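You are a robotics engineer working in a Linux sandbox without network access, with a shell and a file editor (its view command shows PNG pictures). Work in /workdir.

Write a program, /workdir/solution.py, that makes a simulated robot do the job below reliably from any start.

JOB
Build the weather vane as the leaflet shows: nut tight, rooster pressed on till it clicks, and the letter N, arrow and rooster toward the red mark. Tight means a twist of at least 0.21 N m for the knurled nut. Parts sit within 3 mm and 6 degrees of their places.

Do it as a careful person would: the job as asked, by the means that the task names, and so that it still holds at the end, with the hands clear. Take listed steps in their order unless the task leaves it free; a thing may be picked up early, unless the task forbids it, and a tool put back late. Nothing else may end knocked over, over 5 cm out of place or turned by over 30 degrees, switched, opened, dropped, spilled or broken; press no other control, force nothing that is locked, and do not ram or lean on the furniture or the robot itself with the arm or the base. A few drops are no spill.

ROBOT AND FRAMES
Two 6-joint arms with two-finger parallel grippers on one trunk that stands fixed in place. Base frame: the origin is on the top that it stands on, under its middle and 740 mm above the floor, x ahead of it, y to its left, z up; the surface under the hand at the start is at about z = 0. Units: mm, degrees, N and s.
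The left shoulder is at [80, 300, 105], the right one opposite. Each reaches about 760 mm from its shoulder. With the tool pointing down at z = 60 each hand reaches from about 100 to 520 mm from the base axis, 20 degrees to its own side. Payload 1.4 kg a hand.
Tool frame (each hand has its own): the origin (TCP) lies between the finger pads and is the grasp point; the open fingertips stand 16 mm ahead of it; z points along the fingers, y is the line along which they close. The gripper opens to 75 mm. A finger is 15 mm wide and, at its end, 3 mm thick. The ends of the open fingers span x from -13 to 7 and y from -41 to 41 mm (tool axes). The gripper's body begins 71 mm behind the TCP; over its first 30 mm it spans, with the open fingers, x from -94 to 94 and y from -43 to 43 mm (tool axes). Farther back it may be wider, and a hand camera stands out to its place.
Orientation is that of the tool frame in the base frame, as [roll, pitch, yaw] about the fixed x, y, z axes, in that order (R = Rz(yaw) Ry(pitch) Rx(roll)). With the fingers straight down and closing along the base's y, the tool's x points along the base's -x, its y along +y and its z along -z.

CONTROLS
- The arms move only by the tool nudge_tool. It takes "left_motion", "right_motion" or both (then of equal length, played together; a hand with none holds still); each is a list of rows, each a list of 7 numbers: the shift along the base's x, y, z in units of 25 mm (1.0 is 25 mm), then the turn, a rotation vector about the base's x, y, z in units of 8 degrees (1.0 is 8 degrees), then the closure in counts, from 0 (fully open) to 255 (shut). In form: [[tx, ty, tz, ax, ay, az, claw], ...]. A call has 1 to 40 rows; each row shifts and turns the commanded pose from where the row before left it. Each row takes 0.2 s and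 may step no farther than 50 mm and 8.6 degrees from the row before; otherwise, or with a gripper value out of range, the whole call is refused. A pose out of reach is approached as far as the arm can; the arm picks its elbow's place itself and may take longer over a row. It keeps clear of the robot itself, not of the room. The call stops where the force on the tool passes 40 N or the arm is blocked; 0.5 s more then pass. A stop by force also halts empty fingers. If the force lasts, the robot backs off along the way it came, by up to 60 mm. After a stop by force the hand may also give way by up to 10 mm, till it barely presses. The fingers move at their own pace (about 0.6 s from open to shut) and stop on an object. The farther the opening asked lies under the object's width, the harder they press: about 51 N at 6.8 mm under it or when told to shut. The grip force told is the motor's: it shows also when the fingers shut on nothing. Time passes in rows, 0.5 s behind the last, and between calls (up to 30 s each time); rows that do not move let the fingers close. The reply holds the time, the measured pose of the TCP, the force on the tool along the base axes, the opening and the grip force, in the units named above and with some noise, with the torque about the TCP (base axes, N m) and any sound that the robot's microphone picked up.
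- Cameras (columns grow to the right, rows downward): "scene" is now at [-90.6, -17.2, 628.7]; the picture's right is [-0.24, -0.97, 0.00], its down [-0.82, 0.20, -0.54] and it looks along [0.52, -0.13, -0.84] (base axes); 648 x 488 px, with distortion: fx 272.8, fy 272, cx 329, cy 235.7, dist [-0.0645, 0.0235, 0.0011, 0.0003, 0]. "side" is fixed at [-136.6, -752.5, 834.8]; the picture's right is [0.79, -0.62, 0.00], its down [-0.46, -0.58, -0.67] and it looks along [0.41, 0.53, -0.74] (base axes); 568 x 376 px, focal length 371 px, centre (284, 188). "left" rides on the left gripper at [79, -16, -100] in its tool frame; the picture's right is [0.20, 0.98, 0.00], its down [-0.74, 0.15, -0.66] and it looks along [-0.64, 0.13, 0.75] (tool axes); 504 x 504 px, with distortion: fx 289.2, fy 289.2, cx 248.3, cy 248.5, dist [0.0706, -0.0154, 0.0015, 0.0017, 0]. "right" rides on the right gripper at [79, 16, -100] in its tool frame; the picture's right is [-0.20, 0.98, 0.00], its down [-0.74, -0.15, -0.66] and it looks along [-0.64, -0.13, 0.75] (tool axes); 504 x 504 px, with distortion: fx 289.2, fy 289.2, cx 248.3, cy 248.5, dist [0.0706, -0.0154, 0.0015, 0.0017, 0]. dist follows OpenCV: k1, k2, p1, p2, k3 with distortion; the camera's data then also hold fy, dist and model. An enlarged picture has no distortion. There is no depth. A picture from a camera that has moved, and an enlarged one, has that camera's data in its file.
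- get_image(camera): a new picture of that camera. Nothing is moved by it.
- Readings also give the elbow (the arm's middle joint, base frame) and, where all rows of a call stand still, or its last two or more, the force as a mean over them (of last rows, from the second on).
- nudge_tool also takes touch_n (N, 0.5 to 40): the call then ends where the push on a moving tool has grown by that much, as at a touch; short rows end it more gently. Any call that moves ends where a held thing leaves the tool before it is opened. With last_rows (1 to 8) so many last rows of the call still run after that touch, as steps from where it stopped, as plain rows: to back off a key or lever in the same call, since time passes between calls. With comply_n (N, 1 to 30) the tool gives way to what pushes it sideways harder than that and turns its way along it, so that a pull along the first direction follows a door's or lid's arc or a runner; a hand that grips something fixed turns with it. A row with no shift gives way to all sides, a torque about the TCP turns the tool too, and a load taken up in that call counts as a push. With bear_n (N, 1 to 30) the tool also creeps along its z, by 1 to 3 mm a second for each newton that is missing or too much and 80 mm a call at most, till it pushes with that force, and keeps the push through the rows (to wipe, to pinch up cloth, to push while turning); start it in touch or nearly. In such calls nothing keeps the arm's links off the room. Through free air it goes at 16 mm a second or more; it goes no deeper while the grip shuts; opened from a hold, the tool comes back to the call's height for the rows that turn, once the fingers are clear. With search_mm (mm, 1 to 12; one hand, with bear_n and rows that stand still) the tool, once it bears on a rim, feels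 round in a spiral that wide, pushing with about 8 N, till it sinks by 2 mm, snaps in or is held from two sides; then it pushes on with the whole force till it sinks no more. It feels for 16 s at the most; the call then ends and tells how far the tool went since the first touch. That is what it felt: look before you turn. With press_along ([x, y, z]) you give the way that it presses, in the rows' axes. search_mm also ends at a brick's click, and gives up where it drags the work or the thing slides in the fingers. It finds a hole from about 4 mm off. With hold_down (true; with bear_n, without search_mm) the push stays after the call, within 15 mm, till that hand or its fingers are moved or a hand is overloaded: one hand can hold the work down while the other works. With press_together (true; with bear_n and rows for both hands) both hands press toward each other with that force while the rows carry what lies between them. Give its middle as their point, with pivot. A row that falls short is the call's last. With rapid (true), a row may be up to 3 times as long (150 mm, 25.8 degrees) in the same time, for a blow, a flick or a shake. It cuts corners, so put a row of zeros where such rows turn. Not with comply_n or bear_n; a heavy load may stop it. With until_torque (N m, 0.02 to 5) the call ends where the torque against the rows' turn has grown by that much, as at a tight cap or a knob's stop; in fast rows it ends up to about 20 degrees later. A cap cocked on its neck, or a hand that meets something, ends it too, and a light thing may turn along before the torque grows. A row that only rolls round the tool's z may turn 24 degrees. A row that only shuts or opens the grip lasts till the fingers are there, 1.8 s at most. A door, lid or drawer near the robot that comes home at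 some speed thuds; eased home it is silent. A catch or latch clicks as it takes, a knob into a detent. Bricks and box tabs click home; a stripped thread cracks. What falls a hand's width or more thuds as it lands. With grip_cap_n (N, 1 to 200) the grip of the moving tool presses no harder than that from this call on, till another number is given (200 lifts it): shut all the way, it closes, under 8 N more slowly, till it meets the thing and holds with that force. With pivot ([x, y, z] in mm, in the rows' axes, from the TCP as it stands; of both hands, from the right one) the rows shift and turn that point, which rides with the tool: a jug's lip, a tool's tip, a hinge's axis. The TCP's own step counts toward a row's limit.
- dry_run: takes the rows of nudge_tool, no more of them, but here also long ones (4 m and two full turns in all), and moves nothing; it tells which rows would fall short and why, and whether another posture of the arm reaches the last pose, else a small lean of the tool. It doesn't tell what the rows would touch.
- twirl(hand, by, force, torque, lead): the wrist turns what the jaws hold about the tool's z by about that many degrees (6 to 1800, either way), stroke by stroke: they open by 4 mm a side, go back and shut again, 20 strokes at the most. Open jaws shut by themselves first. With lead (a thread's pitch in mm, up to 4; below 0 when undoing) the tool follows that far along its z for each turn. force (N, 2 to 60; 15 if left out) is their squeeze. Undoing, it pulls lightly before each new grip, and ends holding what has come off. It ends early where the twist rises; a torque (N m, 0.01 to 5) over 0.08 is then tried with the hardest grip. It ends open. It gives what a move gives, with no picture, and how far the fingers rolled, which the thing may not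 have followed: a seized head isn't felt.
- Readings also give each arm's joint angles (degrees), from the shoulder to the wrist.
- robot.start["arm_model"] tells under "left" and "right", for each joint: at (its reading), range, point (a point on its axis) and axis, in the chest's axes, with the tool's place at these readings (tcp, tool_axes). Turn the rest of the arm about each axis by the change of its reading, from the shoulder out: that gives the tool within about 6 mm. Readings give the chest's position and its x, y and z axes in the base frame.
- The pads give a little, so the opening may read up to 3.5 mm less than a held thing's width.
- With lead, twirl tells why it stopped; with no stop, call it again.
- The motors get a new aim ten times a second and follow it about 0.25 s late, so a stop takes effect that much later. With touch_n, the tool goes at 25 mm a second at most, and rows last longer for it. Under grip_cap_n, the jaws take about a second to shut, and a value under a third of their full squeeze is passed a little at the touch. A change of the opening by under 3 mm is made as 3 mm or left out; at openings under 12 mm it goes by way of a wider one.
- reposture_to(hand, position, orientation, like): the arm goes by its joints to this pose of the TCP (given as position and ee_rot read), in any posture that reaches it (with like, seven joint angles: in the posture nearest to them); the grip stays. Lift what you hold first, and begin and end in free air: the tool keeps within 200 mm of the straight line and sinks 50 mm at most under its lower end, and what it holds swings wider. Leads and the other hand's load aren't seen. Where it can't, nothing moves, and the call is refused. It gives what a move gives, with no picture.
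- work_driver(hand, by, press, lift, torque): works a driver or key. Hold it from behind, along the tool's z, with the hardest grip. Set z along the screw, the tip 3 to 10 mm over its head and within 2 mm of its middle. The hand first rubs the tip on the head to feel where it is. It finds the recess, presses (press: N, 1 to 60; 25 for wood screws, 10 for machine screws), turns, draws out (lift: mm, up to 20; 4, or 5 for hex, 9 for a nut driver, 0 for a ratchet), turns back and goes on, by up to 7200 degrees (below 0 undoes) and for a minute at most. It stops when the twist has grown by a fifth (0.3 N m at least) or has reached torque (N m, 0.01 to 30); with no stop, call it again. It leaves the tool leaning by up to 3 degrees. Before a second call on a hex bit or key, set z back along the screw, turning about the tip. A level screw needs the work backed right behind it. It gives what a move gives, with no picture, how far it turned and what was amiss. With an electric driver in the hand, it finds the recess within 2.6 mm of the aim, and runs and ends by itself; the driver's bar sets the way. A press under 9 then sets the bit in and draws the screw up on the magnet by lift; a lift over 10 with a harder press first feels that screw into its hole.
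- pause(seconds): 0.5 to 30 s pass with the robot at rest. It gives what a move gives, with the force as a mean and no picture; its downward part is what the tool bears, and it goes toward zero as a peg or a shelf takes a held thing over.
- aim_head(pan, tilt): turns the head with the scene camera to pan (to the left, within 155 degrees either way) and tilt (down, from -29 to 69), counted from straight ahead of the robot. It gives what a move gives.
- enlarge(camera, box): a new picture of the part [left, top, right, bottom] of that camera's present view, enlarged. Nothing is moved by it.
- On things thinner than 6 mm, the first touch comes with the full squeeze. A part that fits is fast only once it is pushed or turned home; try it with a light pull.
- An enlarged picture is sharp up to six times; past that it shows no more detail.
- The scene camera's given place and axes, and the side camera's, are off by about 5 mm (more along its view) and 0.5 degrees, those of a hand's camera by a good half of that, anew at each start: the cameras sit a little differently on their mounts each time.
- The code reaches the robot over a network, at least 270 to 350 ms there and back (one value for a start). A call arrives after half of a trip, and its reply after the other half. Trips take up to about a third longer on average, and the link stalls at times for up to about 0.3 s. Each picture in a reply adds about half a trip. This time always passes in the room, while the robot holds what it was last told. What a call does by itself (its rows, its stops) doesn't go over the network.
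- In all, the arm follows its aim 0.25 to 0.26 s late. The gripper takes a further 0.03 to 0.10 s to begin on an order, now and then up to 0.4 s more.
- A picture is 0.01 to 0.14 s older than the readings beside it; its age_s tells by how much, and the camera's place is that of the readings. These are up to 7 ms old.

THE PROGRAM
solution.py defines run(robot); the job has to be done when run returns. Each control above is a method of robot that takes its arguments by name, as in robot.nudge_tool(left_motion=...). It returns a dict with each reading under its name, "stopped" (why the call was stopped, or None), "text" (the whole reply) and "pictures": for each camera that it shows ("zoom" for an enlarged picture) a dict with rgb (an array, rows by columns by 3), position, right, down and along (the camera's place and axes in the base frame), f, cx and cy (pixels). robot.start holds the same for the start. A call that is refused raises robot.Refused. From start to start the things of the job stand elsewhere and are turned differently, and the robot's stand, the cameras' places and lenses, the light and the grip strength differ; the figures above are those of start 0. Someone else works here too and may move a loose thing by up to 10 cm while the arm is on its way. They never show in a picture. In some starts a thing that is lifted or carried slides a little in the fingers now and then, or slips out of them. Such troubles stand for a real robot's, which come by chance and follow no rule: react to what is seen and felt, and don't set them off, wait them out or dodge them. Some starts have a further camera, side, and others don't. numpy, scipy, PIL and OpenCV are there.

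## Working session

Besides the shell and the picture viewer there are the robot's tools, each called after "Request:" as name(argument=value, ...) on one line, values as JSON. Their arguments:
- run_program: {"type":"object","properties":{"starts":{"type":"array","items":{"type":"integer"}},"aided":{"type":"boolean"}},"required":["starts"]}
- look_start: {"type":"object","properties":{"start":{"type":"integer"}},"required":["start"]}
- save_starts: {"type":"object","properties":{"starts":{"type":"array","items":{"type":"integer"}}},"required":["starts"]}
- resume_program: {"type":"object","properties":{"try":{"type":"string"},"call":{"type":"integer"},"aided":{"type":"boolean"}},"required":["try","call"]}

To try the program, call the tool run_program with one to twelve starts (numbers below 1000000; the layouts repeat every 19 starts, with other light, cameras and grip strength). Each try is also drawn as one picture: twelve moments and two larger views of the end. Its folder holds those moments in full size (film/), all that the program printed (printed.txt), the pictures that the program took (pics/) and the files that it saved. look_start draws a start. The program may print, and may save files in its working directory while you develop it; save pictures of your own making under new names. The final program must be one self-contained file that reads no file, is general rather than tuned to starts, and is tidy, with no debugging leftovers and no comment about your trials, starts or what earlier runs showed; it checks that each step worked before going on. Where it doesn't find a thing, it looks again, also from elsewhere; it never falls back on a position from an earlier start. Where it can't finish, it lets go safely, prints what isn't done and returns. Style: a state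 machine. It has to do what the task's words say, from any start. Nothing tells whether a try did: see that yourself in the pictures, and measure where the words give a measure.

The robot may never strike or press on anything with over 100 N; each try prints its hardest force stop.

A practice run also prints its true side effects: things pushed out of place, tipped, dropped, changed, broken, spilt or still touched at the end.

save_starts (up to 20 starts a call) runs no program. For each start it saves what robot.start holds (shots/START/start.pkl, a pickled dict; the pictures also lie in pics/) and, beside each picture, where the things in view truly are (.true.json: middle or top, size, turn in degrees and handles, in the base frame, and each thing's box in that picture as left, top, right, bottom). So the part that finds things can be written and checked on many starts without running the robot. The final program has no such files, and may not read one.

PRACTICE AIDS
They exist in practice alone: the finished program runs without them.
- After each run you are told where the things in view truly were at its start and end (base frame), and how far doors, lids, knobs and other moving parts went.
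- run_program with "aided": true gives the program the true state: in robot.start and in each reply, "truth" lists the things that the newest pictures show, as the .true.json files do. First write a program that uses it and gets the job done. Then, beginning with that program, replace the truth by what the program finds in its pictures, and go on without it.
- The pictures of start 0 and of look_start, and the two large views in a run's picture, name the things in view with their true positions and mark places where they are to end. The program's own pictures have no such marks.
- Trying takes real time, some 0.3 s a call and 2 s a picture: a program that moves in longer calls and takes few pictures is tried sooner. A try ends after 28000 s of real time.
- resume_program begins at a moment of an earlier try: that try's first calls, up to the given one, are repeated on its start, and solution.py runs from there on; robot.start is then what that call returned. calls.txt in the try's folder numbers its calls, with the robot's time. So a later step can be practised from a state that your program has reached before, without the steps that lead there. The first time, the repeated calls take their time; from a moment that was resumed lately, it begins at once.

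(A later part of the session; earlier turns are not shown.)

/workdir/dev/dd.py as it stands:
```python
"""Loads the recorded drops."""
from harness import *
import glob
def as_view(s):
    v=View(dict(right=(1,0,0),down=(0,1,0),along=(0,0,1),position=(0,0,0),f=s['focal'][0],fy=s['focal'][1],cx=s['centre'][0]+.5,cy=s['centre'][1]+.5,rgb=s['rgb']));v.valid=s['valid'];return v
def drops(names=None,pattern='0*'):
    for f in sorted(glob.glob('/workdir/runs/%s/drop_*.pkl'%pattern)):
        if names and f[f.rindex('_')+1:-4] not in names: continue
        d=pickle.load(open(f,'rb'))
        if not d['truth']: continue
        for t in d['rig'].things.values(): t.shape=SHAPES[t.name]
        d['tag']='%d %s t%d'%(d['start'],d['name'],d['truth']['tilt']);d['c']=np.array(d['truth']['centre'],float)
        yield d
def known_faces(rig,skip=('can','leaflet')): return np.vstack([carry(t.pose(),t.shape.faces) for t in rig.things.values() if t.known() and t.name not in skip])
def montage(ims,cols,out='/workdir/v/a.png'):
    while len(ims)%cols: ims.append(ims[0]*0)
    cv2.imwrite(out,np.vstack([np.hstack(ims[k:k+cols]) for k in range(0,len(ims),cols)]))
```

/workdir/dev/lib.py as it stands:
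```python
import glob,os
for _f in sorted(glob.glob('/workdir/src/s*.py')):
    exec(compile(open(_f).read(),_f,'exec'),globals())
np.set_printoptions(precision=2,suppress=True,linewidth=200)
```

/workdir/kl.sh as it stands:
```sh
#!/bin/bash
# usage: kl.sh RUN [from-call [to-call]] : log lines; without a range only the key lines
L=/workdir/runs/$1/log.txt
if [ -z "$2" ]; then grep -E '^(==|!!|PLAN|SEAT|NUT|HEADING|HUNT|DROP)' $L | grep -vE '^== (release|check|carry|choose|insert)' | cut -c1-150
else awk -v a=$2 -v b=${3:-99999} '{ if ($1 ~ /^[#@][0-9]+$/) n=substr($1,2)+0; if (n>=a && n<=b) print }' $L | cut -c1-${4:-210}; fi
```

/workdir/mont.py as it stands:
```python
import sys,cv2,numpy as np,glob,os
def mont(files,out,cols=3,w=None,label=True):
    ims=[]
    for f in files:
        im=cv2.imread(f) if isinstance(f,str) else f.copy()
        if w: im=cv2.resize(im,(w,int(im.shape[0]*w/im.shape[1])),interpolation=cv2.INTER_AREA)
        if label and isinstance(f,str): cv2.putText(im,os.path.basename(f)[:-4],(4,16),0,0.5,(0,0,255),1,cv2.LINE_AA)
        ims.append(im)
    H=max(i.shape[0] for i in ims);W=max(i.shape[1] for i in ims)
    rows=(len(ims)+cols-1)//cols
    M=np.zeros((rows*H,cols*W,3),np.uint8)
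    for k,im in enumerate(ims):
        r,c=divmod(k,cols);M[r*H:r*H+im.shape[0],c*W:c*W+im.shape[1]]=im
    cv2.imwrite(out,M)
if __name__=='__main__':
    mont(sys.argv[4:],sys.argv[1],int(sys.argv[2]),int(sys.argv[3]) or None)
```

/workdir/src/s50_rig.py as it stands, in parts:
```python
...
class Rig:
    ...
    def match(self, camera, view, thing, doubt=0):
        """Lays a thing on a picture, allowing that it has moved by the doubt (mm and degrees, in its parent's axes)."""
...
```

```bash
cd /workdir && ./kl.sh 040_start106 | grep -E "TROUBLE|HUNT|== (find|pick|recover)" | tail -50
```

```text
HUNT site call 567 2 [ 320. -855. 0.] 0.44 [ 296. -843. 7.] up [0.17 0.43 0.89] yaw 18
HUNT sure False [ 0. 0. -2000.] up [0. 0. 1.] low -2000.0
HUNT sure False [ 0. 0. -2000.] up [0. 0. 1.] low -2000.0
HUNT sure False [ 0. 0. -2000.] up [0. 0. 1.] low -2000.0
HUNT site call 587 2 [ 316. -825. 0.] 0.32 [ 284. -859. 16.] up [0.33 0.94 0.02] yaw 100
HUNT sure False [ 0. 0. -2000.] up [0. 0. 1.] low -2000.0
HUNT site call 591 2 [ 410. -824. 0.] 0.48 [ 412. -851. 19.] up [-0.03 0.43 -0.9 ] yaw -177
HUNT sure False [ 0. 0. -2000.] up [0. 0. 1.] low -2000.0
HUNT site call 598 2 [234. 220. 0.] 0.55 [233. 208. 19.] up [ 0.74 -0.5 0.44] yaw -140
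HUNT site call 600 3 [234. 220. 0.] 0.17 [270. 180. 51.] up [-0.87 0.07 -0.49] yaw -82
HUNT sure False [ 0. 0. -2000.] up [0. 0. 1.] low -2000.0
HUNT site call 605 2 [204. 96. 0.] 0.49 [215. 136. 47.] up [ 0.72 -0.26 -0.64] yaw -133
HUNT sure False [ 0. 0. -2000.] up [0. 0. 1.] low -2000.0
HUNT sure False [ 0. 0. -2000.] up [0. 0. 1.] low -2000.0
HUNT site call 616 2 [ 211. -810. 0.] 0.45 [ 195. -836. 29.] up [-0.57 -0.15 -0.81] yaw -73
HUNT sure False [ 0. 0. -2000.] up [0. 0. 1.] low -2000.0
HUNT site call 624 2 [ 127. -832. 0.] 0.44 [ 102. -834. 15.] up [-0.63 0.12 0.77] yaw -77
HUNT sure False [ 0. 0. -2000.] up [0. 0. 1.] low -2000.0
HUNT site call 628 2 [ 223. -834. 0.] 0.44 [ 244. -842. 47.] up [-0.99 -0.1 0.02] yaw -60
HUNT sure False [ 0. 0. -2000.] up [0. 0. 1.] low -2000.0
HUNT site call 635 2 [495. 533. 0.] 0.47 [496. 560. 45.] up [-0.12 0.99 -0.07] yaw -151
HUNT sure False [ 0. 0. -2000.] up [0. 0. 1.] low -2000.0
HUNT site call 641 2 [298. 76. 0.] 0.43 [290. 77. 19.] up [0.02 0.98 0.22] yaw -9
HUNT sure False [ 0. 0. -2000.] up [0. 0. 1.] low -2000.0
HUNT site call 649 2 [259. 287. 0.] 0.00 [297. 250. 51.] up [ 0.27 0.74 -0.62] yaw -115
HUNT sure False [ 0. 0. -2000.] up [0. 0. 1.] low -2000.0
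HUNT site call 653 2 [312. 96. 0.] 0.59 [298. 69. 31.] up [-0.27 0.96 -0.11] yaw -108
HUNT site call 655 3 [312. 96. 0.] 0.30 [300. 70. 41.] up [-0.84 0.26 -0.49] yaw -39
HUNT sure False [ 0. 0. -2000.] up [0. 0. 1.] low -2000.0
HUNT site call 661 2 [567. 564. 0.] 0.44 [582. 530. 34.] up [-0.02 1. 0.02] yaw -125
HUNT sure False [ 0. 0. -2000.] up [0. 0. 1.] low -2000.0
HUNT site call 665 2 [594. 588. 0.] 0.51 [631. 551. 19.] up [ 0.16 0.99 -0.01] yaw -130
HUNT sure False [ 0. 0. -2000.] up [0. 0. 1.] low -2000.0
HUNT site call 671 2 [436. 569. 0.] 0.42 [404. 539. 40.] up [0.02 1. 0. ] yaw 65
HUNT sure False [ 0. 0. -2000.] up [0. 0. 1.] low -2000.0
HUNT site call 675 2 [449. 590. 0.] 0.37 [455. 607. 16.] up [-0.03 1. 0.02] yaw 62
HUNT sure False [ 0. 0. -2000.] up [0. 0. 1.] low -2000.0
HUNT site call 681 2 [485. 580. 0.] 0.42 [497. 556. 16.] up [ 0.02 1. -0.04] yaw -126
HUNT sure False [ 0. 0. -2000.] up [0. 0. 1.] low -2000.0
HUNT site call 685 2 [520. 604. 0.] 0.44 [537. 571. 16.] up [-0.28 0.96 0. ] yaw -124
HUNT sure False [ 0. 0. -2000.] up [0. 0. 1.] low -2000.0
HUNT site call 691 2 [444. 552. 0.] 0.42 [448. 568. 46.] up [-0.25 0.97 -0. ] yaw 31
HUNT sure False [ 0. 0. -2000.] up [0. 0. 1.] low -2000.0
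HUNT site call 695 2 [438. 633. 0.] 0.67 [404. 611. 20.] up [ 0.09 0.46 -0.88] yaw -10
HUNT sure False [ 0. 0. -2000.] up [0. 0. 1.] low -2000.0
HUNT site call 703 2 [296. 565. 0.] 0.38 [262. 548. 27.] up [-0.64 0.29 -0.71] yaw 56
HUNT sure False [ 0. 0. -2000.] up [0. 0. 1.] low -2000.0
HUNT site call 707 2 [364. 591. 0.] 0.40 [394. 597. 38.] up [-0.53 -0.29 0.8 ] yaw 55
HUNT sure False [ 0. 0. -2000.] up [0. 0. 1.] low -2000.0
!! TROUBLE find nut call 707 Trouble('the nut is nowhere to be seen')
```

```bash
cd /workdir && ./kl.sh 040_start106 | grep -E "TROUBLE|HUNT|== (find|pick|recover)" | grep -A22 "pick nut" | head -30; n=$(./kl.sh 040_start106 | grep "pick nut" | head -1 | awk '{print $5}'); ./kl.sh 040_start106 $n $((n+20)) 180 | grep -v "^ @.*\(base\|holder\|large\|cross\| [NSWE] \|sleeve\)"
```

```text
== pick nut call 418 t750 real767
!! TROUBLE carry nut call 430 Trouble('the nut slipped out of the fingers')
== recover nut call 430 t780 real789
== find nut call 432 t782 real790
HUNT sure False [ 0. 0. -2000.] up [0. 0. 1.] low -2000.0
HUNT sure False [ 0. 0. -2000.] up [0. 0. 1.] low -2000.0
HUNT site call 456 2 [ 89. -855. 0.] 0.30 [ 77. -870. 46.] up [ 0.99 0.12 -0. ] yaw 82
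HUNT sure False [ 0. 0. -2000.] up [0. 0. 1.] low -2000.0
HUNT site call 460 2 [ -20. -853. 0.] 0.46 [ -2. -847. 21.] up [ 0.08 0.63 -0.78] yaw 174
HUNT sure False [ 0. 0. -2000.] up [0. 0. 1.] low -2000.0
HUNT site call 466 2 [ 377. -232. 0.] 0.66 [ 411. -199. 49.] up [-0.05 0.73 -0.68] yaw -87
HUNT sure False [ 0. 0. -2000.] up [0. 0. 1.] low -2000.0
HUNT site call 470 2 [ 395. -237. 0.] 0.62 [ 399. -216. 9.] up [-0.51 0.44 0.74] yaw 49
HUNT site call 472 3 [ 395. -237. 0.] 0.40 [ 368. -204. 36.] up [ 0.44 -0.47 0.76] yaw -126
HUNT sure False [ 0. 0. -2000.] up [0. 0. 1.] low -2000.0
HUNT site call 481 2 [ 286. -854. 0.] 0.43 [ 291. -839. 7.] up [ 0.32 -0.33 0.89] yaw 138
HUNT sure False [ 0. 0. -2000.] up [0. 0. 1.] low -2000.0
HUNT site call 485 2 [ 200. -848. 0.] 0.26 [ 239. -868. 38.] up [-0.17 0.99 -0.01] yaw -74
HUNT sure False [ 0. 0. -2000.] up [0. 0. 1.] low -2000.0
HUNT site call 491 2 [ 70. -854. 0.] 0.47 [ 91. -838. 11.] up [-0.53 -0.25 0.81] yaw -120
HUNT sure False [ 0. 0. -2000.] up [0. 0. 1.] low -2000.0
HUNT site call 495 2 [ 180. -860. 0.] 0.27 [ 175. -874. 45.] up [ 0.99 -0.13 0. ] yaw -89
HUNT sure False [ 0. 0. -2000.] up [0. 0. 1.] low -2000.0
 @418 mast found 0.95 n24 off[ 1.3 -2.7 3.2 -1.7 -0.3 1. ] sd[0.7 1.2 1.5 0.6 1.4 0.7] cpu0.1
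 @418 small ball found 0.98 n142 off[-0.7 0. -2.4 -0.6 -0.1 -0. ] sd[0.8 1.1 1.5 1.3 2.8 1.3] cpu0.1
SEAT small ball [-0.14 -0.53 -0.59 -0.1 -0.35 -0.01] mast 0.2 cross 0.8
== choose small ball call 418 t750 real767
== choose nut call 418 t750 real767
== pick nut call 418 t750 real767
#419 t755.2 l n17 d[-11.7 496.5 -33. 0.6 0.7 99.8] c0 -> p[253.2, 454.7, 291.5] F[1.1, -0.1, 1.3] M[0.02, -0.04, -0.01] gap74.8/0 
PLAN nut right tilt -30 w 30.7 cost 2.4 turn 345 skew 0 -> mast final [ 333. -148. 198.]
#420 t757.7 r n3 d[-10.3 -5.9 17.4 -0. -0. -0. ] c81 -> p[312.3, -159.3, 237.9] F[0.5, 1.5, 1.7] M[0.0, -0.02, -0.02] gap51.2/0 
#421 t765.2 r n33 d[-129.3 -225. -157. -10.7 52.9 -26.3] c69 -> p[183.7, -384.9, 82.0] F[1.7, -1.0, 0.8] M[0.05, -0.02, 0.0] gap55.3/0 
 @422 nut found 0.68 n183 off[-9.2 -4.9 -3.8 0.3 -0.5 1.2] sd[4.1 3.9 1.9 0.5 0.9 4. ] cpu0.1
 @422 nut found 0.68 n171 off[-9.9 -6. -2.5 2.5 -2.1 -3.7] sd[5.7 5.5 2.2 1.2 1.6 5.6] cpu0.1
#423 t768.2 r n7 d[-30.4 -18.3 -45.6 -0.8 0.7 -1.1] c69 -> p[151.2, -402.4, 36.9] F[-0.6, 0.2, 0.6] M[-0.01, -0.01, -0.04] gap55.3/0 
 @424 nut found 0.72 n153 off[-0.4 -0.5 -1.8 0.2 0.4 -0.7] sd[0.8 0.8 1.3 0.5 0.8 3.9] cpu0.1
 @424 nut found 0.80 n160 off[-0.6 -0.6 -1.2 -0.1 0.4 -1.7] sd[4.1 4. 1.6 1.2 1.5 5.5] cpu0.1
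#425 t770.6 r n4 d[ -9.9 -4.5 -20.4 -0.2 -0.5 0.8] c69 -> p[142.3, -407.6, 16.1] F[0.9, 0.6, -0.2] M[0.06, 0.01, 0.01] gap55.3/0 
#426 t771.7 r n1 d[-1.7 0.8 0.8 0.1 0.3 -0.2] c69 -> p[141.0, -406.8, 16.4] F[0.6, -0.4, -0.4] M[0.03, 0.0, -0.05] gap55.3/0 
#427 t773.6 r n1 d[0. 0. 0. 0. 0. 0.] c255 {'grip_cap_n': 200} -> p[141.0, -406.8, 16.8] F[0.43, 0.08, 0.07] M[-0.01, 0.01, 0.03] gap29.2/52 
#428 t776.0 r n7 d[-0.8 -0. 16.9 -0.1 0.4 0.1] c255 -> p[141.5, -407.0, 31.6] F[1.4, -0.4, -2.5] M[-0.02, -0.09, -0.03] gap29.2/52 
== carry nut call 428 t776 real784
 @429 nut found 0.77 n127 off[ 0.1 -0.2 0.4 2.5 -0.4 -0.3] sd[0.8 0.7 1.2 1.5 0.8 0.8] cpu0.0
 @429 nut found 0.82 n131 off[ 0.9 0.3 -0.2 0.1 2.8 0.7] sd[1. 2.6 2.7 4.2 1.8 1.7] cpu0.1
LOAD True [-0.1 -0.01 -0.33 -0.08 2.57 0.05]
PLAN nut right tilt -27 w 30.7 cost 2.2 turn 345 skew None -> mast final [ 333. -148. 198.]
#430 t780.1 r n6 d[33.7 11.2 60. 0.5 -0. -0. ] c255 -> p[172.9, -396.2, 92.0] F[-1.9, -0.4, -0.8] M[0.0, 0.0, 0.0] gap0.0/37 stopped in row 6 (right hand): the held thing left the 
!! TROUBLE carry nut call 430 Trouble('the nut slipped out of the fingers')
== recover nut call 430 t780 real789
#431 t781.2 r n1 d[0. 0. 0. 0. 0. 0.] c255 -> p[172.6, -396.5, 92.2] F[-1.18, 0.18, -0.37] M[0.0, 0.0, 0.03] gap0.0/37 
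#432 t782.2 l n1 d[-0.2 1.5 -0.7 -0.1 0.3 -0.2] c0 -> p[252.9, 456.0, 290.2] F[0.2, -1.8, -3.0] M[-0.02, 0.04, 0.01] gap74.8/0 
== choose nut call 432 t782 real790
== find nut call 432 t782 real790
#434 t787.3 r n17 d[-18.2 -31.2 11.9 1.2 -25.3 -81.4] c0 -> p[154.6, -427.3, 103.1] F[1.0, -1.8, 0.9] M[0.0, -0.03, 0.07] gap74.8/0 
HUNT sure False [ 0. 0. -2000.] up [0. 0. 1.] low -2000.0
#436 t791.2 r n11 d[ 94.4 -36.2 202.1 -45.3 -31.6 27.2] c0 -> p[250.6, -462.9, 304.3] F[-1.0, -0.4, -2.7] M[-0.03, -0.04, 0.04] gap74.8/0 
#437 t796.5 l n21 d[ -50.5 -503.7 -108. -4.9 -1.1 -141.1] c0 -> p[203.1, -46.8, 184.2] F[-0.4, 0.7, 0.2] M[0.02, -0.03, 0.05] gap74.8/0 
```

```bash
cd /workdir && sed -n 428,450p runs/040_start106/calls.txt | cut -c1-150; ls runs/040_start106; ls runs/040_start106/ov | awk -F. '$1>=420 && $1<=470' | tr '\n' ' '
```

```text
428 776.0 s nudge_tool
429 776.6 s enlarge
430 780.1 s nudge_tool
431 781.2 s nudge_tool
432 782.2 s nudge_tool
433 782.5 s get_image
434 787.3 s nudge_tool
435 787.7 s enlarge
436 791.2 s nudge_tool
437 796.5 s nudge_tool
438 796.8 s get_image
439 802.3 s nudge_tool
440 805.6 s nudge_tool
441 806.0 s enlarge
442 807.9 s aim_head
443 808.2 s get_image
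444 810.5 s aim_head
445 810.8 s get_image
446 813.7 s aim_head
447 814.1 s get_image
448 817.8 s nudge_tool
449 819.7 s aim_head
450 820.0 s get_image
calls.txt
ck_0391_choose_smallball.pkl
ck_0418_choose_nut.pkl
ck_0430_recover_nut.pkl
ck_0432_choose_nut.pkl
film.png
log.txt
m
ov
printed.txt
solution.py
0422.jpg 0424.jpg 0429.jpg 0456.jpg 0460.jpg 0464.jpg 0466.jpg 0468.jpg 0470.jpg 
```

```bash
cd /workdir && ./kl.sh 040_start103 | grep -E "TROUBLE|HUNT|== (find|pick|recover)|PLAN" | grep -A42 "pick W" | head -60
```

```text
== pick W call 386 t717 real751
PLAN W right tilt 32 w 6 cost 0.1 turn 0 skew 0 -> cross final [ 472. -104. 153.]
== find W call 402 t748 real774
== pick W call 409 t762 real784
PLAN W right tilt 32 w 6 cost 0.2 turn 180 skew 0 -> cross final [ 472. -104. 153.]
!! TROUBLE pick W call 414 Trouble('the W is not where it was')
== recover W call 414 t769 real789
== find W call 416 t772 real791
== pick W call 430 t805 real814
PLAN W right tilt 32 w 6 cost 2.2 turn 0 skew 0 -> cross final [ 472. -104. 154.]
!! TROUBLE pick W call 435 Trouble('the W is not where it was')
== recover W call 435 t821 real825
== find W call 437 t825 real826
== pick W call 452 t857 real850
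PLAN W right tilt 32 w 6 cost 2.2 turn 180 skew 0 -> cross final [ 472. -104. 154.]
!! TROUBLE pick W call 455 Trouble('the W is not where it was')
== recover W call 455 t871 real858
== find W call 457 t874 real860
== pick W call 468 t903 real880
PLAN W right tilt 56 w 40.4 cost 2.8 turn 180 skew 0 -> cross final [ 472. -104. 154.]
!! TROUBLE pick W call 472 Trouble('the W is not where it was')
== recover W call 472 t920 real891
== find W call 474 t924 real893
HUNT site call 494 2 [278. 140. 0.] 0.85 [268. 141. 34.] up [0.7 0.01 0.72] yaw 95
HUNT site call 496 3 [278. 140. 0.] 0.86 [268. 141. 34.] up [-0.7 -0. 0.72] yaw -85
HUNT sure True [267.8 141. 33.6] up [-0.7 0. 0.71] low 22.0
== pick W call 497 t982 real948
PLAN W left tilt 52 w 6 cost 3.9 turn 0 skew 0 -> holder rest [361. 107. 43.]
PLAN W left tilt 50 w 6 cost 0.0 turn 0 skew None -> holder rest [361. 107. 43.]
== pick W call 526 t1046 real1007
PLAN W right tilt 48 w 6 cost 1.3 turn 180 skew 0 -> cross final [ 472. -104. 154.]
PLAN W right tilt 48 w 6 cost 0.7 turn 180 skew None -> cross final [ 472. -104. 154.]
== pick E call 574 t1120 real1081
PLAN E right tilt 40 w 28.0 cost 1.1 turn 0 skew 0 -> cross final [ 302. -105. 155.]
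PLAN E right tilt 39 w 28.0 cost 0.4 turn 0 skew None -> cross final [ 302. -105. 155.]
== pick small ball call 650 t1226 real1198
PLAN shove right 16
== find small ball call 659 t1256 real1222
HUNT site call 666 2 [ 202. -220. 0.] 0.94 [ 206. -221. 2.] up [ 0.01 -0.01 1. ] yaw -73
HUNT site call 668 3 [ 202. -220. 0.] 0.94 [ 205. -222. 2.] up [ 0. -0.01 1. ] yaw -25
HUNT sure True [ 204.8 -221.8 0.2] up [ 0. -0.01 1. ] low 0.1
== pick small ball call 669 t1294 real1289
PLAN small ball right tilt 34 w 40 cost 0.6 turn 120 skew 0 -> mast final [ 390. -104. 161.]
PLAN small ball right tilt 34 w 40 cost 0.0 turn 120 skew None -> mast final [ 391. -104. 161.]
== pick nut call 695 t1371 real1339
PLAN nut right tilt 34 w 30.7 cost 0.3 turn 120 skew 0 -> mast final [ 386. -102. 198.]
PLAN nut right tilt 34 w 30.7 cost 0.0 turn 120 skew None -> mast final [ 386. -102. 198.]
PLAN strokes right 46 (177.5, 67.5)
== pick arrow call 849 t1739 real1806
PLAN arrow left tilt 50 w 21.8 cost 2.0 turn 120 skew 0 -> mast final [ 387. -103. 207.]
!! TROUBLE pick arrow call 853 Trouble('the arrow is not where it was')
== recover arrow call 853 t1752 real1815
== find arrow call 855 t1755 real1817
HUNT site call 861 2 [355. -36. 0.] 0.81 [320. 8. -0.] up [ 0. -0.01 1. ] yaw -176
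HUNT site call 863 3 [355. -36. 0.] 0.83 [320. 9. -0.] up [ 0. -0. 1.] yaw -176
HUNT sure True [319.9 9.2 -0.2] up [ 0. -0. 1.] low -0.2
== pick arrow call 864 t1778 real1853
PLAN arrow left tilt 50 w 21.8 cost 1.5 turn 315 skew 0 -> mast final [ 387. -103. 207.]
PLAN arrow left tilt 50 w 21.8 cost 0.5 turn 315 skew None -> mast final [ 387. -103. 207.]
== pick rooster call 911 t1864 real1945
```

```bash
cd /workdir && ./kl.sh 040_start103 386 415 170 | grep -vE "^ @.*(base|large|cross| [NSE] |sleeve|mast|rooster)"; ls runs/040_start103/ov | awk -F. '$1>=386 && $1<=416' | tr '\n' ' '
```

```text
SEAT N [-0.2 0.17 -0.14 0.06 -0.01 -0.03] mast 0.0 cross -0.4
== choose N call 386 t717 real751
== choose W call 386 t717 real751
== pick W call 386 t717 real751
#387 t722.2 l n18 d[-83.8 452.4 9. 2.6 1.4 114.7] c0 -> p[245.6, 458.2, 288.3] F[0.8, 0.0, 2.1] M[0.0, 0.03, -0.01] gap75.1/0 
PLAN W right tilt 32 w 6 cost 0.1 turn 0 skew 0 -> cross final [ 472. -104. 153.]
#388 t724.0 r n3 d[-14.8 0.2 15. 0.1 0. 0. ] c112 -> p[348.9, -177.2, 225.1] F[-0.8, 0.3, -1.6] M[-0.03, -0.02, 0.03] gap42.2/0 
#389 t728.4 r n17 d[ -80.1 296.5 -108.8 -6.3 21.6 93.6] c153 -> p[271.8, 116.9, 115.9] F[2.2, 3.2, 1.6] M[-0.07, -0.05, -0.04] gap30.3/0 
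 @390 holder found 0.83 n344 off[1.5 0.4 1.2 0.2 0.2 0. ] sd[1.9 1.6 2.1 0.4 0.5 0.4] cpu0.1
 @390 W found 0.84 n386 off[ 0.3 0.4 -0.8 -0.1 0.4 -0.1] sd[0.6 0.7 1.3 0.3 0.5 0.4] cpu0.0
#391 t731.5 r n6 d[ -4.6 25.2 -32.9 0.4 0.2 0.7] c153 -> p[264.7, 143.4, 84.5] F[-2.1, -4.7, -0.6] M[-0.03, 0.02, 0.06] gap30.3/0 
 @392 holder found 0.73 n370 off[ 0.4 -0.6 0.4 0.1 -0. -0. ] sd[0.5 0.6 1.2 0.3 0.3 0.2] cpu0.1
 @392 holder found 0.73 n346 off[ 0.4 -0.6 0.3 0.1 -0. -0. ] sd[4. 1.5 4. 1.1 3.8 1.5] cpu0.1
 @392 W found 0.81 n379 off[ 0.1 0.1 -0.3 -0. 0.1 0.1] sd[0.2 0.3 0.8 0.2 0.2 0.2] cpu0.0
#393 t734.5 r n5 d[ 0.2 12.1 -22.5 -0.3 -0.4 -0.5] c153 -> p[264.2, 155.1, 61.4] F[-0.9, -2.7, 0.5] M[-0.04, 0.0, -0.02] gap30.3/0 
#394 t735.7 r n1 d[-1.5 0.3 1.4 0.1 0. -0.1] c153 -> p[262.6, 155.5, 62.2] F[2.1, 1.9, 0.2] M[0.0, 0.02, 0.04] gap30.3/0 
#395 t737.0 r n1 d[0. 0. 0. 0. 0. 0.] c255 {'grip_cap_n': 200} -> p[263.6, 156.0, 62.5] F[0.33, 0.4, 0.05] M[0.01, -0.05, 0.02] gap5.4/58 
#396 t739.5 r n8 d[ 1.1 1.6 29.5 0.5 -0.6 -0.3] c255 -> p[263.9, 156.8, 91.5] F[0.0, 0.3, -1.4] M[0.04, 0.01, 0.02] gap5.1/58 
== carry W call 396 t740 real766
 @397 W found 0.43 n255 off[-0.2 -0.3 1.7 -2.2 -0.7 -0.9] sd[0.8 0.8 1.3 1.5 0.8 0.7] cpu0.1
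 @397 W found 0.56 n163 off[ 0.7 -2.6 -4.8 11.8 -6. 1. ] sd[1.1 2.6 2.8 4.2 1.8 1.7] cpu0.1
 @398 W found 0.41 n241 off[-0.4 0.5 -0.3 2.6 -0.5 -1.5] sd[0.8 0.8 1.3 1.5 0.8 0.7] cpu0.1
 @398 W found 0.62 n379 off[ -3. -11.4 2.6 -22.8 -2.7 3.9] sd[ 2.3 7.5 7.5 11.9 4.9 4.8] cpu0.1
LOAD False [-0. -1.12 0.01 -0.54 -0. -0.27]
== put_down W call 398 t740 real769
#399 t743.3 r n18 d[ -0.4 1. -46.2 0. 0. 0. ] c255 {'touch_n': 8} -> p[263.5, 157.1, 86.2] F[-2.7, -5.4, -0.6] M[0.03, 0.05, 0.04] gap5.1/58 stopped in row 5 (right hand)
#400 t744.3 r n1 d[0. 0. 0. 0. 0. 0.] c255 -> p[263.6, 157.1, 86.4] F[-0.97, -2.44, -0.5] M[0.04, -0.04, 0.04] gap5.1/59 
#401 t745.6 r n1 d[0. 0. 0. 0. 0. 0.] c193 -> p[264.2, 157.9, 86.6] F[-1.27, -2.46, -0.65] M[0.02, -0.03, 0.01] gap18.0/0 
#402 t747.8 r n6 d[ 2.1 -19.4 29.2 -0. -0. 0. ] c193 -> p[268.3, 138.0, 115.2] F[0.0, -0.1, -0.5] M[0.04, -0.02, -0.03] gap18.0/0 
== choose W call 402 t748 real774
== find W call 402 t748 real774
#405 t751.9 r n2 d[ 0.4 -3.9 5.9 -0. -0. 0. ] c193 -> p[268.1, 135.1, 121.8] F[1.2, 1.6, -0.4] M[0.01, -0.02, -0.01] gap18.0/0 
#406 t756.1 r n16 d[-45.2 3.4 -2. 0.1 -7. -70.2] c0 -> p[221.8, 136.6, 120.2] F[-0.3, -0.9, 0.1] M[-0.01, -0.04, 0.0] gap75.1/0 
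 @407 holder found 0.83 n292 off[-0.3 -0.7 -1.5 -0. -0.6 0.4] sd[2. 1.6 2.1 0.3 0.6 0.4] cpu0.1
 @407 W found 0.12 n499 off[ -2.3 -1.5 1.3 -9.8 -10.9 -0.9] sd[0.6 0.8 1.1 1.2 2.4 1.3] cpu0.1
 @407 W found 0.14 n501 off[ -2.9 0.5 -3.1 -13. -13.2 -1.5] sd[1.2 3.9 1.8 3.3 5.5 3.4] cpu0.1
#408 t761.7 r n16 d[ 57.8 -29.3 -3.2 0.9 2.9 79.7] c0 -> p[281.0, 107.6, 117.6] F[1.4, 2.0, -0.1] M[0.0, 0.0, -0.02] gap75.1/0 
 @409 holder found 0.88 n316 off[ 0.2 0.2 0.1 0.1 -0.2 -0.1] sd[1.7 1.5 1.9 0.3 0.4 0.3] cpu0.1
 @409 W found 0.72 n226 off[-0.3 1.8 -0.9 -1.5 3.3 -2.5] sd[0.5 0.8 1.2 1.2 2.4 1.3] cpu0.1
 @409 W found 0.75 n227 off[-0.1 2.1 -1.1 2.9 2.6 -2.4] sd[1.2 3.9 1.9 3.3 5.5 3.4] cpu0.1
== choose W call 409 t762 real784
== pick W call 409 t762 real784
PLAN W right tilt 32 w 6 cost 0.2 turn 180 skew 0 -> cross final [ 472. -104. 153.]
#410 t764.1 r n2 d[ 1.1 -4.1 5.6 -0. -0. 0. ] c0 -> p[282.2, 104.8, 122.1] F[-0.7, -0.6, -0.5] M[0.05, 0.0, -0.02] gap75.1/0 
#411 t765.7 r n3 d[-14.3 12.2 -4.7 -1. -1.2 -5.3] c153 -> p[266.8, 116.7, 117.7] F[1.9, 1.9, 1.3] M[-0.02, 0.05, 0.02] gap29.9/0 
 @412 holder found 0.83 n322 off[ 1.5 -0.5 1. 0.1 0. -0. ] sd[0.6 0.7 1.3 0.2 0.2 0.2] cpu0.1
 @412 W found 0.46 n381 off[-0.7 0.2 0. -0.5 -1.3 0.8] sd[0.2 0.5 1.1 0.4 0.3 0.3] cpu0.0
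 @412 W found 0.67 n381 off[-0. 2.1 4.1 -0.5 -6. 5.3] sd[4. 1.3 4. 1.2 3.9 1.5] cpu0.1
#413 t768.8 r n6 d[ 0. 29.4 -33. 0. 3.4 -7.7] c153 -> p[265.9, 146.6, 85.5] F[-2.4, -3.9, 0.1] M[-0.03, 0.01, -0.01] gap29.9/0 
 @414 holder found 0.79 n355 off[ 1. -0.6 0.1 -0. -0. -0.1] sd[0.7 0.7 1.1 0.2 0.2 0.2] cpu0.0
 @414 holder found 0.77 n359 off[ 1. -0.6 0.2 -0. -0.1 -0.1] sd[4. 1.5 4. 1.2 3.8 1.5] cpu0.1
 @414 W found 0.37 n421 off[ 0.2 2.6 -3. -0.5 -0.7 1.7] sd[0.6 0.6 1.5 0.5 0.5 0.4] cpu0.0
 @414 W found 0.48 n419 off[ 0.9 2.2 -0.9 0.1 -3.3 5.8] sd[4. 1.5 4.1 1.3 3.8 1.5] cpu0.1
!! TROUBLE pick W call 414 Trouble('the W is not where it was')
== recover W call 414 t769 real789
#415 t771.0 r n1 d[-0.9 0.8 1.3 -0.1 0.2 -0.2] c153 -> p[265.5, 146.5, 85.9] F[0.3, 1.2, 0.5] M[0.01, 0.0, 0.02] gap29.9/0 
0386.jpg 0390.jpg 0392.jpg 0397.jpg 0398.jpg 0404.jpg 0407.jpg 0409.jpg 0412.jpg 0414.jpg 
```

```bash
cd /workdir && python3 mont.py v/a.png 3 430 runs/040_start103/ov/0392.jpg runs/040_start103/ov/0397.jpg runs/040_start103/ov/0398.jpg runs/040_start103/ov/0407.jpg runs/040_start103/ov/0409.jpg runs/040_start103/ov/0414.jpg
```

```text
(no output)
```

View /workdir/v/a.png

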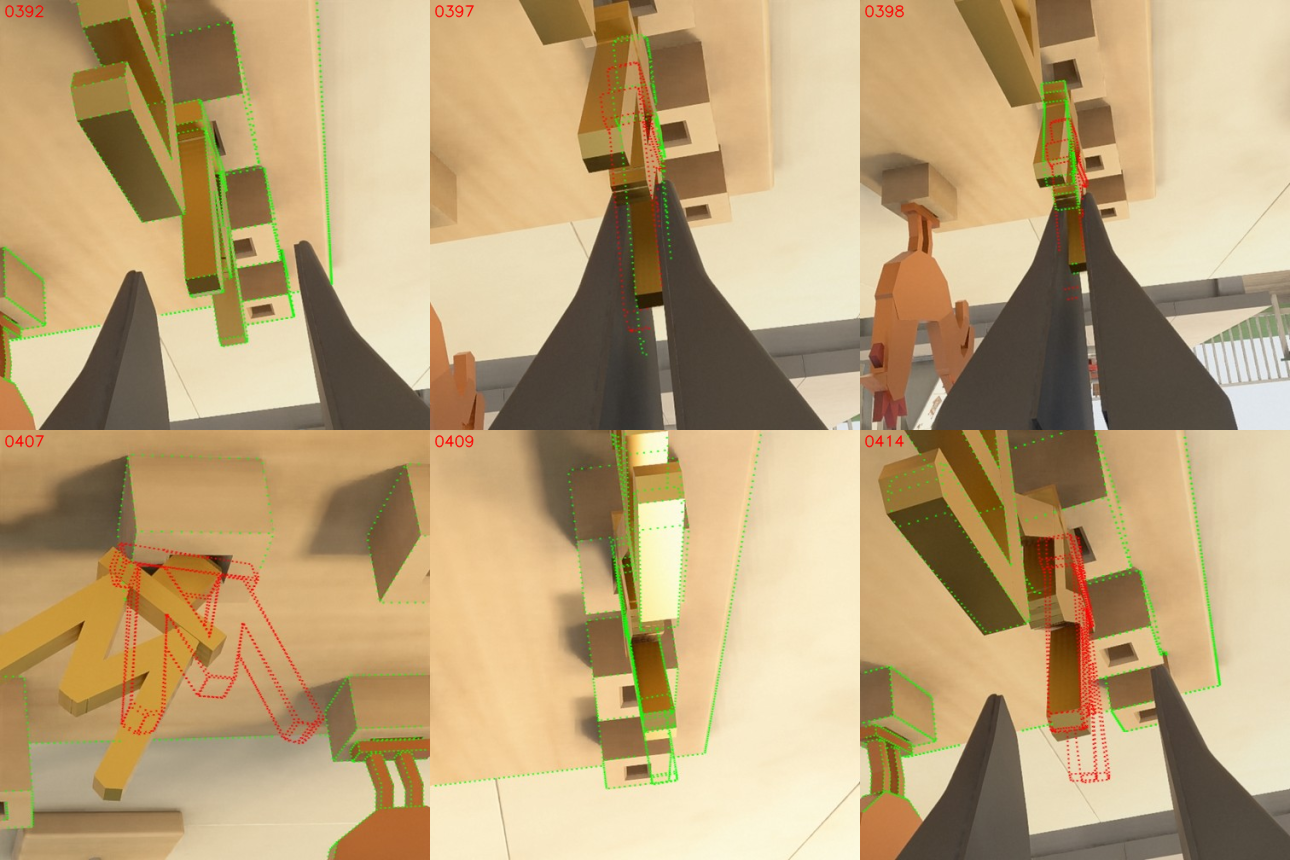

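```bash
cd /workdir && ./kl.sh 040_start103 849 854 170 | grep -E "arrow"; ./kl.sh 040_start103 0 30 170 | grep -E "arrow";  for n in $(./kl.sh 040_start107 | grep TROUBLE | sed 's/.*call \([0-9]*\).*/\1/'); do ./kl.sh 040_start107 $((n-4)) $((n+14)) 150 | grep -E "arrow|large ball|HUNT"; done; ./kl.sh 040_start107 0 30 170 | grep -E "arrow|large"
```

```text
== choose arrow call 849 t1739 real1806
== pick arrow call 849 t1739 real1806
PLAN arrow left tilt 50 w 21.8 cost 2.0 turn 120 skew 0 -> mast final [ 387. -103. 207.]
 @853 arrow found 0.44 n722 off[ 0.8 -1.6 1.6 -0.1 -0.3 0.7] sd[3.2 1.3 3.3 0.4 0.8 0.6] cpu0.1
 @853 arrow found 0.42 n697 off[ 0.7 -1.5 1. 0.4 -0.8 0.6] sd[5.1 2.1 5.2 4. 4.1 4.1] cpu0.1
!! TROUBLE pick arrow call 853 Trouble('the arrow is not where it was')
== recover arrow call 853 t1752 real1815
 @8 arrow found 0.54 n604 off[-0.8 6.5 -1.9 -0.6 -1.1 -1.7] sd[8.8 7.5 5.9 3.2 3.4 3.8] cpu0.2
== choose large ball call 109 t205 real220
== pick large ball call 109 t205 real220
PLAN large ball left tilt 46 w 56 cost 2.2 turn 45 skew 0 -> mast final [398. 59. 86.]
 @113 large ball found 0.13 n266 off[ -2.5 -3.5 -26.1 0.8 -0.4 -0.5] sd[4.2 2. 4.1 0.5 1.8 0.4] cpu0.1
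 @113 large ball found 0.03 n290 off[-2.9 0.7 -2.1 -0.4 2. -8.2] sd[5.7 2.2 5.7 1.2 4.3 1.1] cpu0.1
!! TROUBLE pick large ball call 113 Trouble('the large ball is not where it was')
== recover large ball call 113 t216 real228
== choose large ball call 115 t219 real229
== find large ball call 115 t219 real229
HUNT site call 122 2 [ 227. -225. 0.] 0.95 [ 216. -179. 49.] up [-0.01 0.02 -1. ] yaw -19
HUNT site call 124 3 [ 227. -225. 0.] 0.91 [ 216. -180. 48.] up [-0. -0.02 -1. ] yaw 137
 @125 large ball found 0.98 n312 off[ 1.3 -0.5 -2.1 -0. -3.2 2.5] sd[3. 3.3 3.4 3. 3. 3. ] cpu0.1
HUNT sure True [ 215.4 -180.6 50.1] up [-0. -0.02 -1. ] low -0.3
== choose large ball call 125 t255 real311
== pick large ball call 125 t255 real311
PLAN large ball right tilt 46 w 56 cost 2.7 turn 135 skew 0 -> mast final [398. 59. 86.]
 @127 large ball found 0.95 n290 off[0.4 0.7 2.4 0.4 3.7 0. ] sd[1.8 1.6 2.2 0.6 1.8 0.5] cpu0.1
== choose arrow call 584 t1122 real1299
== pick arrow call 584 t1122 real1299
PLAN arrow left tilt 42 w 21.8 cost 0.9 turn 120 skew 0 -> mast final [397. 57. 206.]
 @587 arrow found 0.32 n725 off[ 2. -0.5 2.9 0.1 1.2 -1. ] sd[3.2 1.4 3.3 0.4 0.7 0.5] cpu0.1
 @587 arrow found 0.33 n720 off[ 2. -2.3 4.3 6.5 1.5 -0.8] sd[5.1 2.1 5.1 4. 4.1 4. ] cpu0.1
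!! TROUBLE pick arrow call 587 Trouble('the arrow is not where it was')
== recover arrow call 587 t1129 real1307
== choose arrow call 589 t1132 real1308
== find arrow call 589 t1132 real1308
HUNT site call 594 2 [325. 84. 0.] 0.79 [287. 116. 2.] up [-0.11 -0.01 0.99] yaw -169
HUNT site call 596 3 [325. 84. 0.] 0.79 [287. 116. 2.] up [-0.11 -0.01 0.99] yaw -169
 @597 arrow found 0.79 n616 off[ 0.2 -0.3 0.7 0. -0.3 -0.1] sd[2.5 3. 2.9 3. 3. 3. ] cpu0.2
HUNT sure True [287.2 115.9 1.9] up [-0.11 -0. 0.99] low -0.1
== choose arrow call 597 t1153 real1349
== pick arrow call 597 t1153 real1349
PLAN arrow left tilt 42 w 21.8 cost 0.3 turn 345 skew 0 -> mast final [397. 57. 206.]
 @599 arrow found 0.85 n715 off[ 1.2 -0.9 3.2 0.1 0.1 0.2] sd[1. 0.8 1.3 0.4 0.3 0.4] cpu0.1
 @601 arrow found 0.83 n682 off[-0.5 -0.4 1.3 0.3 -0.1 0. ] sd[0.5 0.6 1. 0.4 0.3 0.2] cpu0.0
 @8 arrow found 0.35 n563 off[-5. -2. 0.6 1.5 -7. 4.7] sd[8.8 7.5 5.8 3.2 3.4 3.8] cpu0.1
 @9 arrow found 0.57 n734 off[ -5.3 -15.5 7.2 5.3 -0.4 3.8] sd[8.8 7.5 5.8 3.2 3.4 3.8] cpu0.2
 @10 large ball found 0.90 n312 off[ 5.4 -2.1 0.4 -0.3 5.1 8.3] sd[8.7 7.5 5.8 0.3 2.1 3.4] cpu0.1
```

```bash
cd /workdir && cat > dev/st2.py <<'EOF'
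import re,glob,collections
d=collections.defaultdict(list)
for f in sorted(glob.glob('runs/0[2-9]*/log.txt')+glob.glob('runs/1*/log.txt')):
    if f<'runs/028': continue
    for l in open(f):
        if l.startswith('== pick'): break
        m=re.match(r' @(\d+) (.*?) +found ([\d.]+) n(\d+).*sd\[ *([\d.]+)',l)
        if m and float(m.group(5))>7 and float(m.group(3))>0.38: d[m.group(2)].append((float(m.group(3)),int(m.group(4)),f.split('/')[1][4:].replace('start','')))
for k,v in d.items():
    v=sorted(set(v));print(k,len(v),' '.join('%.2f/%d/%s'%x for x in v[:11]),'med',v[len(v)//2][0])
EOF
python3 dev/st2.py; ls runs/033*/drop_*.pkl | wc -l; cat dev/d3.py
```

```text
base 71 0.41/500/74 0.55/500/106 0.58/475/99 0.58/493/42 0.58/500/45 0.59/500/41 0.59/500/42 0.60/500/26 0.60/500/41 0.60/500/62 0.61/499/41 med 0.69
cross 23 0.74/400/105 0.78/500/65 0.79/500/96 0.80/500/107 0.80/500/74 0.81/500/41 0.81/500/73 0.81/500/98 0.82/315/100 0.82/500/103 0.82/500/38 med 0.82
arrow 24 0.54/604/103 0.57/734/107 0.83/739/73 0.84/535/65 0.84/712/104 0.86/559/96 0.86/569/39 0.86/716/101 0.86/745/106 0.87/680/98 0.87/717/70 med 0.87
large ball 26 0.78/250/99 0.82/312/41 0.84/312/105 0.85/194/41 0.85/206/98 0.85/237/39 0.85/312/26 0.87/209/41 0.87/312/73 0.88/254/42 0.88/312/26 med 0.9
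small ball 26 0.52/259/39 0.66/122/103 0.70/259/96 0.74/259/101 0.76/259/45 0.78/259/26 0.80/259/26 0.82/182/38 0.82/259/73 0.83/259/104 0.83/259/70 med 0.85
sleeve 27 0.47/239/42 0.55/83/101 0.84/237/38 0.88/238/26 0.90/237/107 0.90/238/106 0.92/238/105 0.93/238/26 0.93/238/45 0.94/238/100 0.94/238/40 med 0.96
nut 27 0.41/197/42 0.71/196/103 0.78/196/105 0.81/196/65 0.82/195/96 0.83/195/45 0.83/196/101 0.83/196/41 0.83/196/73 0.84/197/40 0.87/196/100 med 0.88
holder 25 0.42/447/42 0.49/444/41 0.54/426/42 0.54/444/41 0.55/396/40 0.55/443/41 0.60/749/45 0.61/420/98 0.63/420/62 0.63/432/74 0.64/401/106 med 0.64
43
from dd import *
import lib,sys
CUR['robot']=None
class Cam:
    def __init__(s,d): s.d=d
    def pose(s): return s.d['pose']
def stub(rig,s):
    rig.picture=lambda *a,**k:as_view(s)
    rig.faces=lambda *w:np.vstack([s['arms']]+[carry(t.pose(),t.shape.faces) for t in rig.things.values() if t not in w and t.known() and t.name not in('can','leaflet')])
if __name__=='__main__':
  for d in drops(sys.argv[1:]):
    rig=d['rig'];part=PARTS[d['name']];out=[]
    for s in d['wide']:
        stub(rig,s)
        out.append(' '.join('%.0f:%.0f'%(norm((b-d['c'])[:2]),w*100) for w,b in itertools.islice(lib.blots(rig,Cam(s),part,d['at'][:3,3],[]),3)))
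    print('%-20s reach %.0f near %3.0f | '%(d['tag'],20+.45*part.size,norm((d['at'][:3,3]-d['c'])[:2])),' | '.join('%-22s'%o for o in out),flush=True)
```

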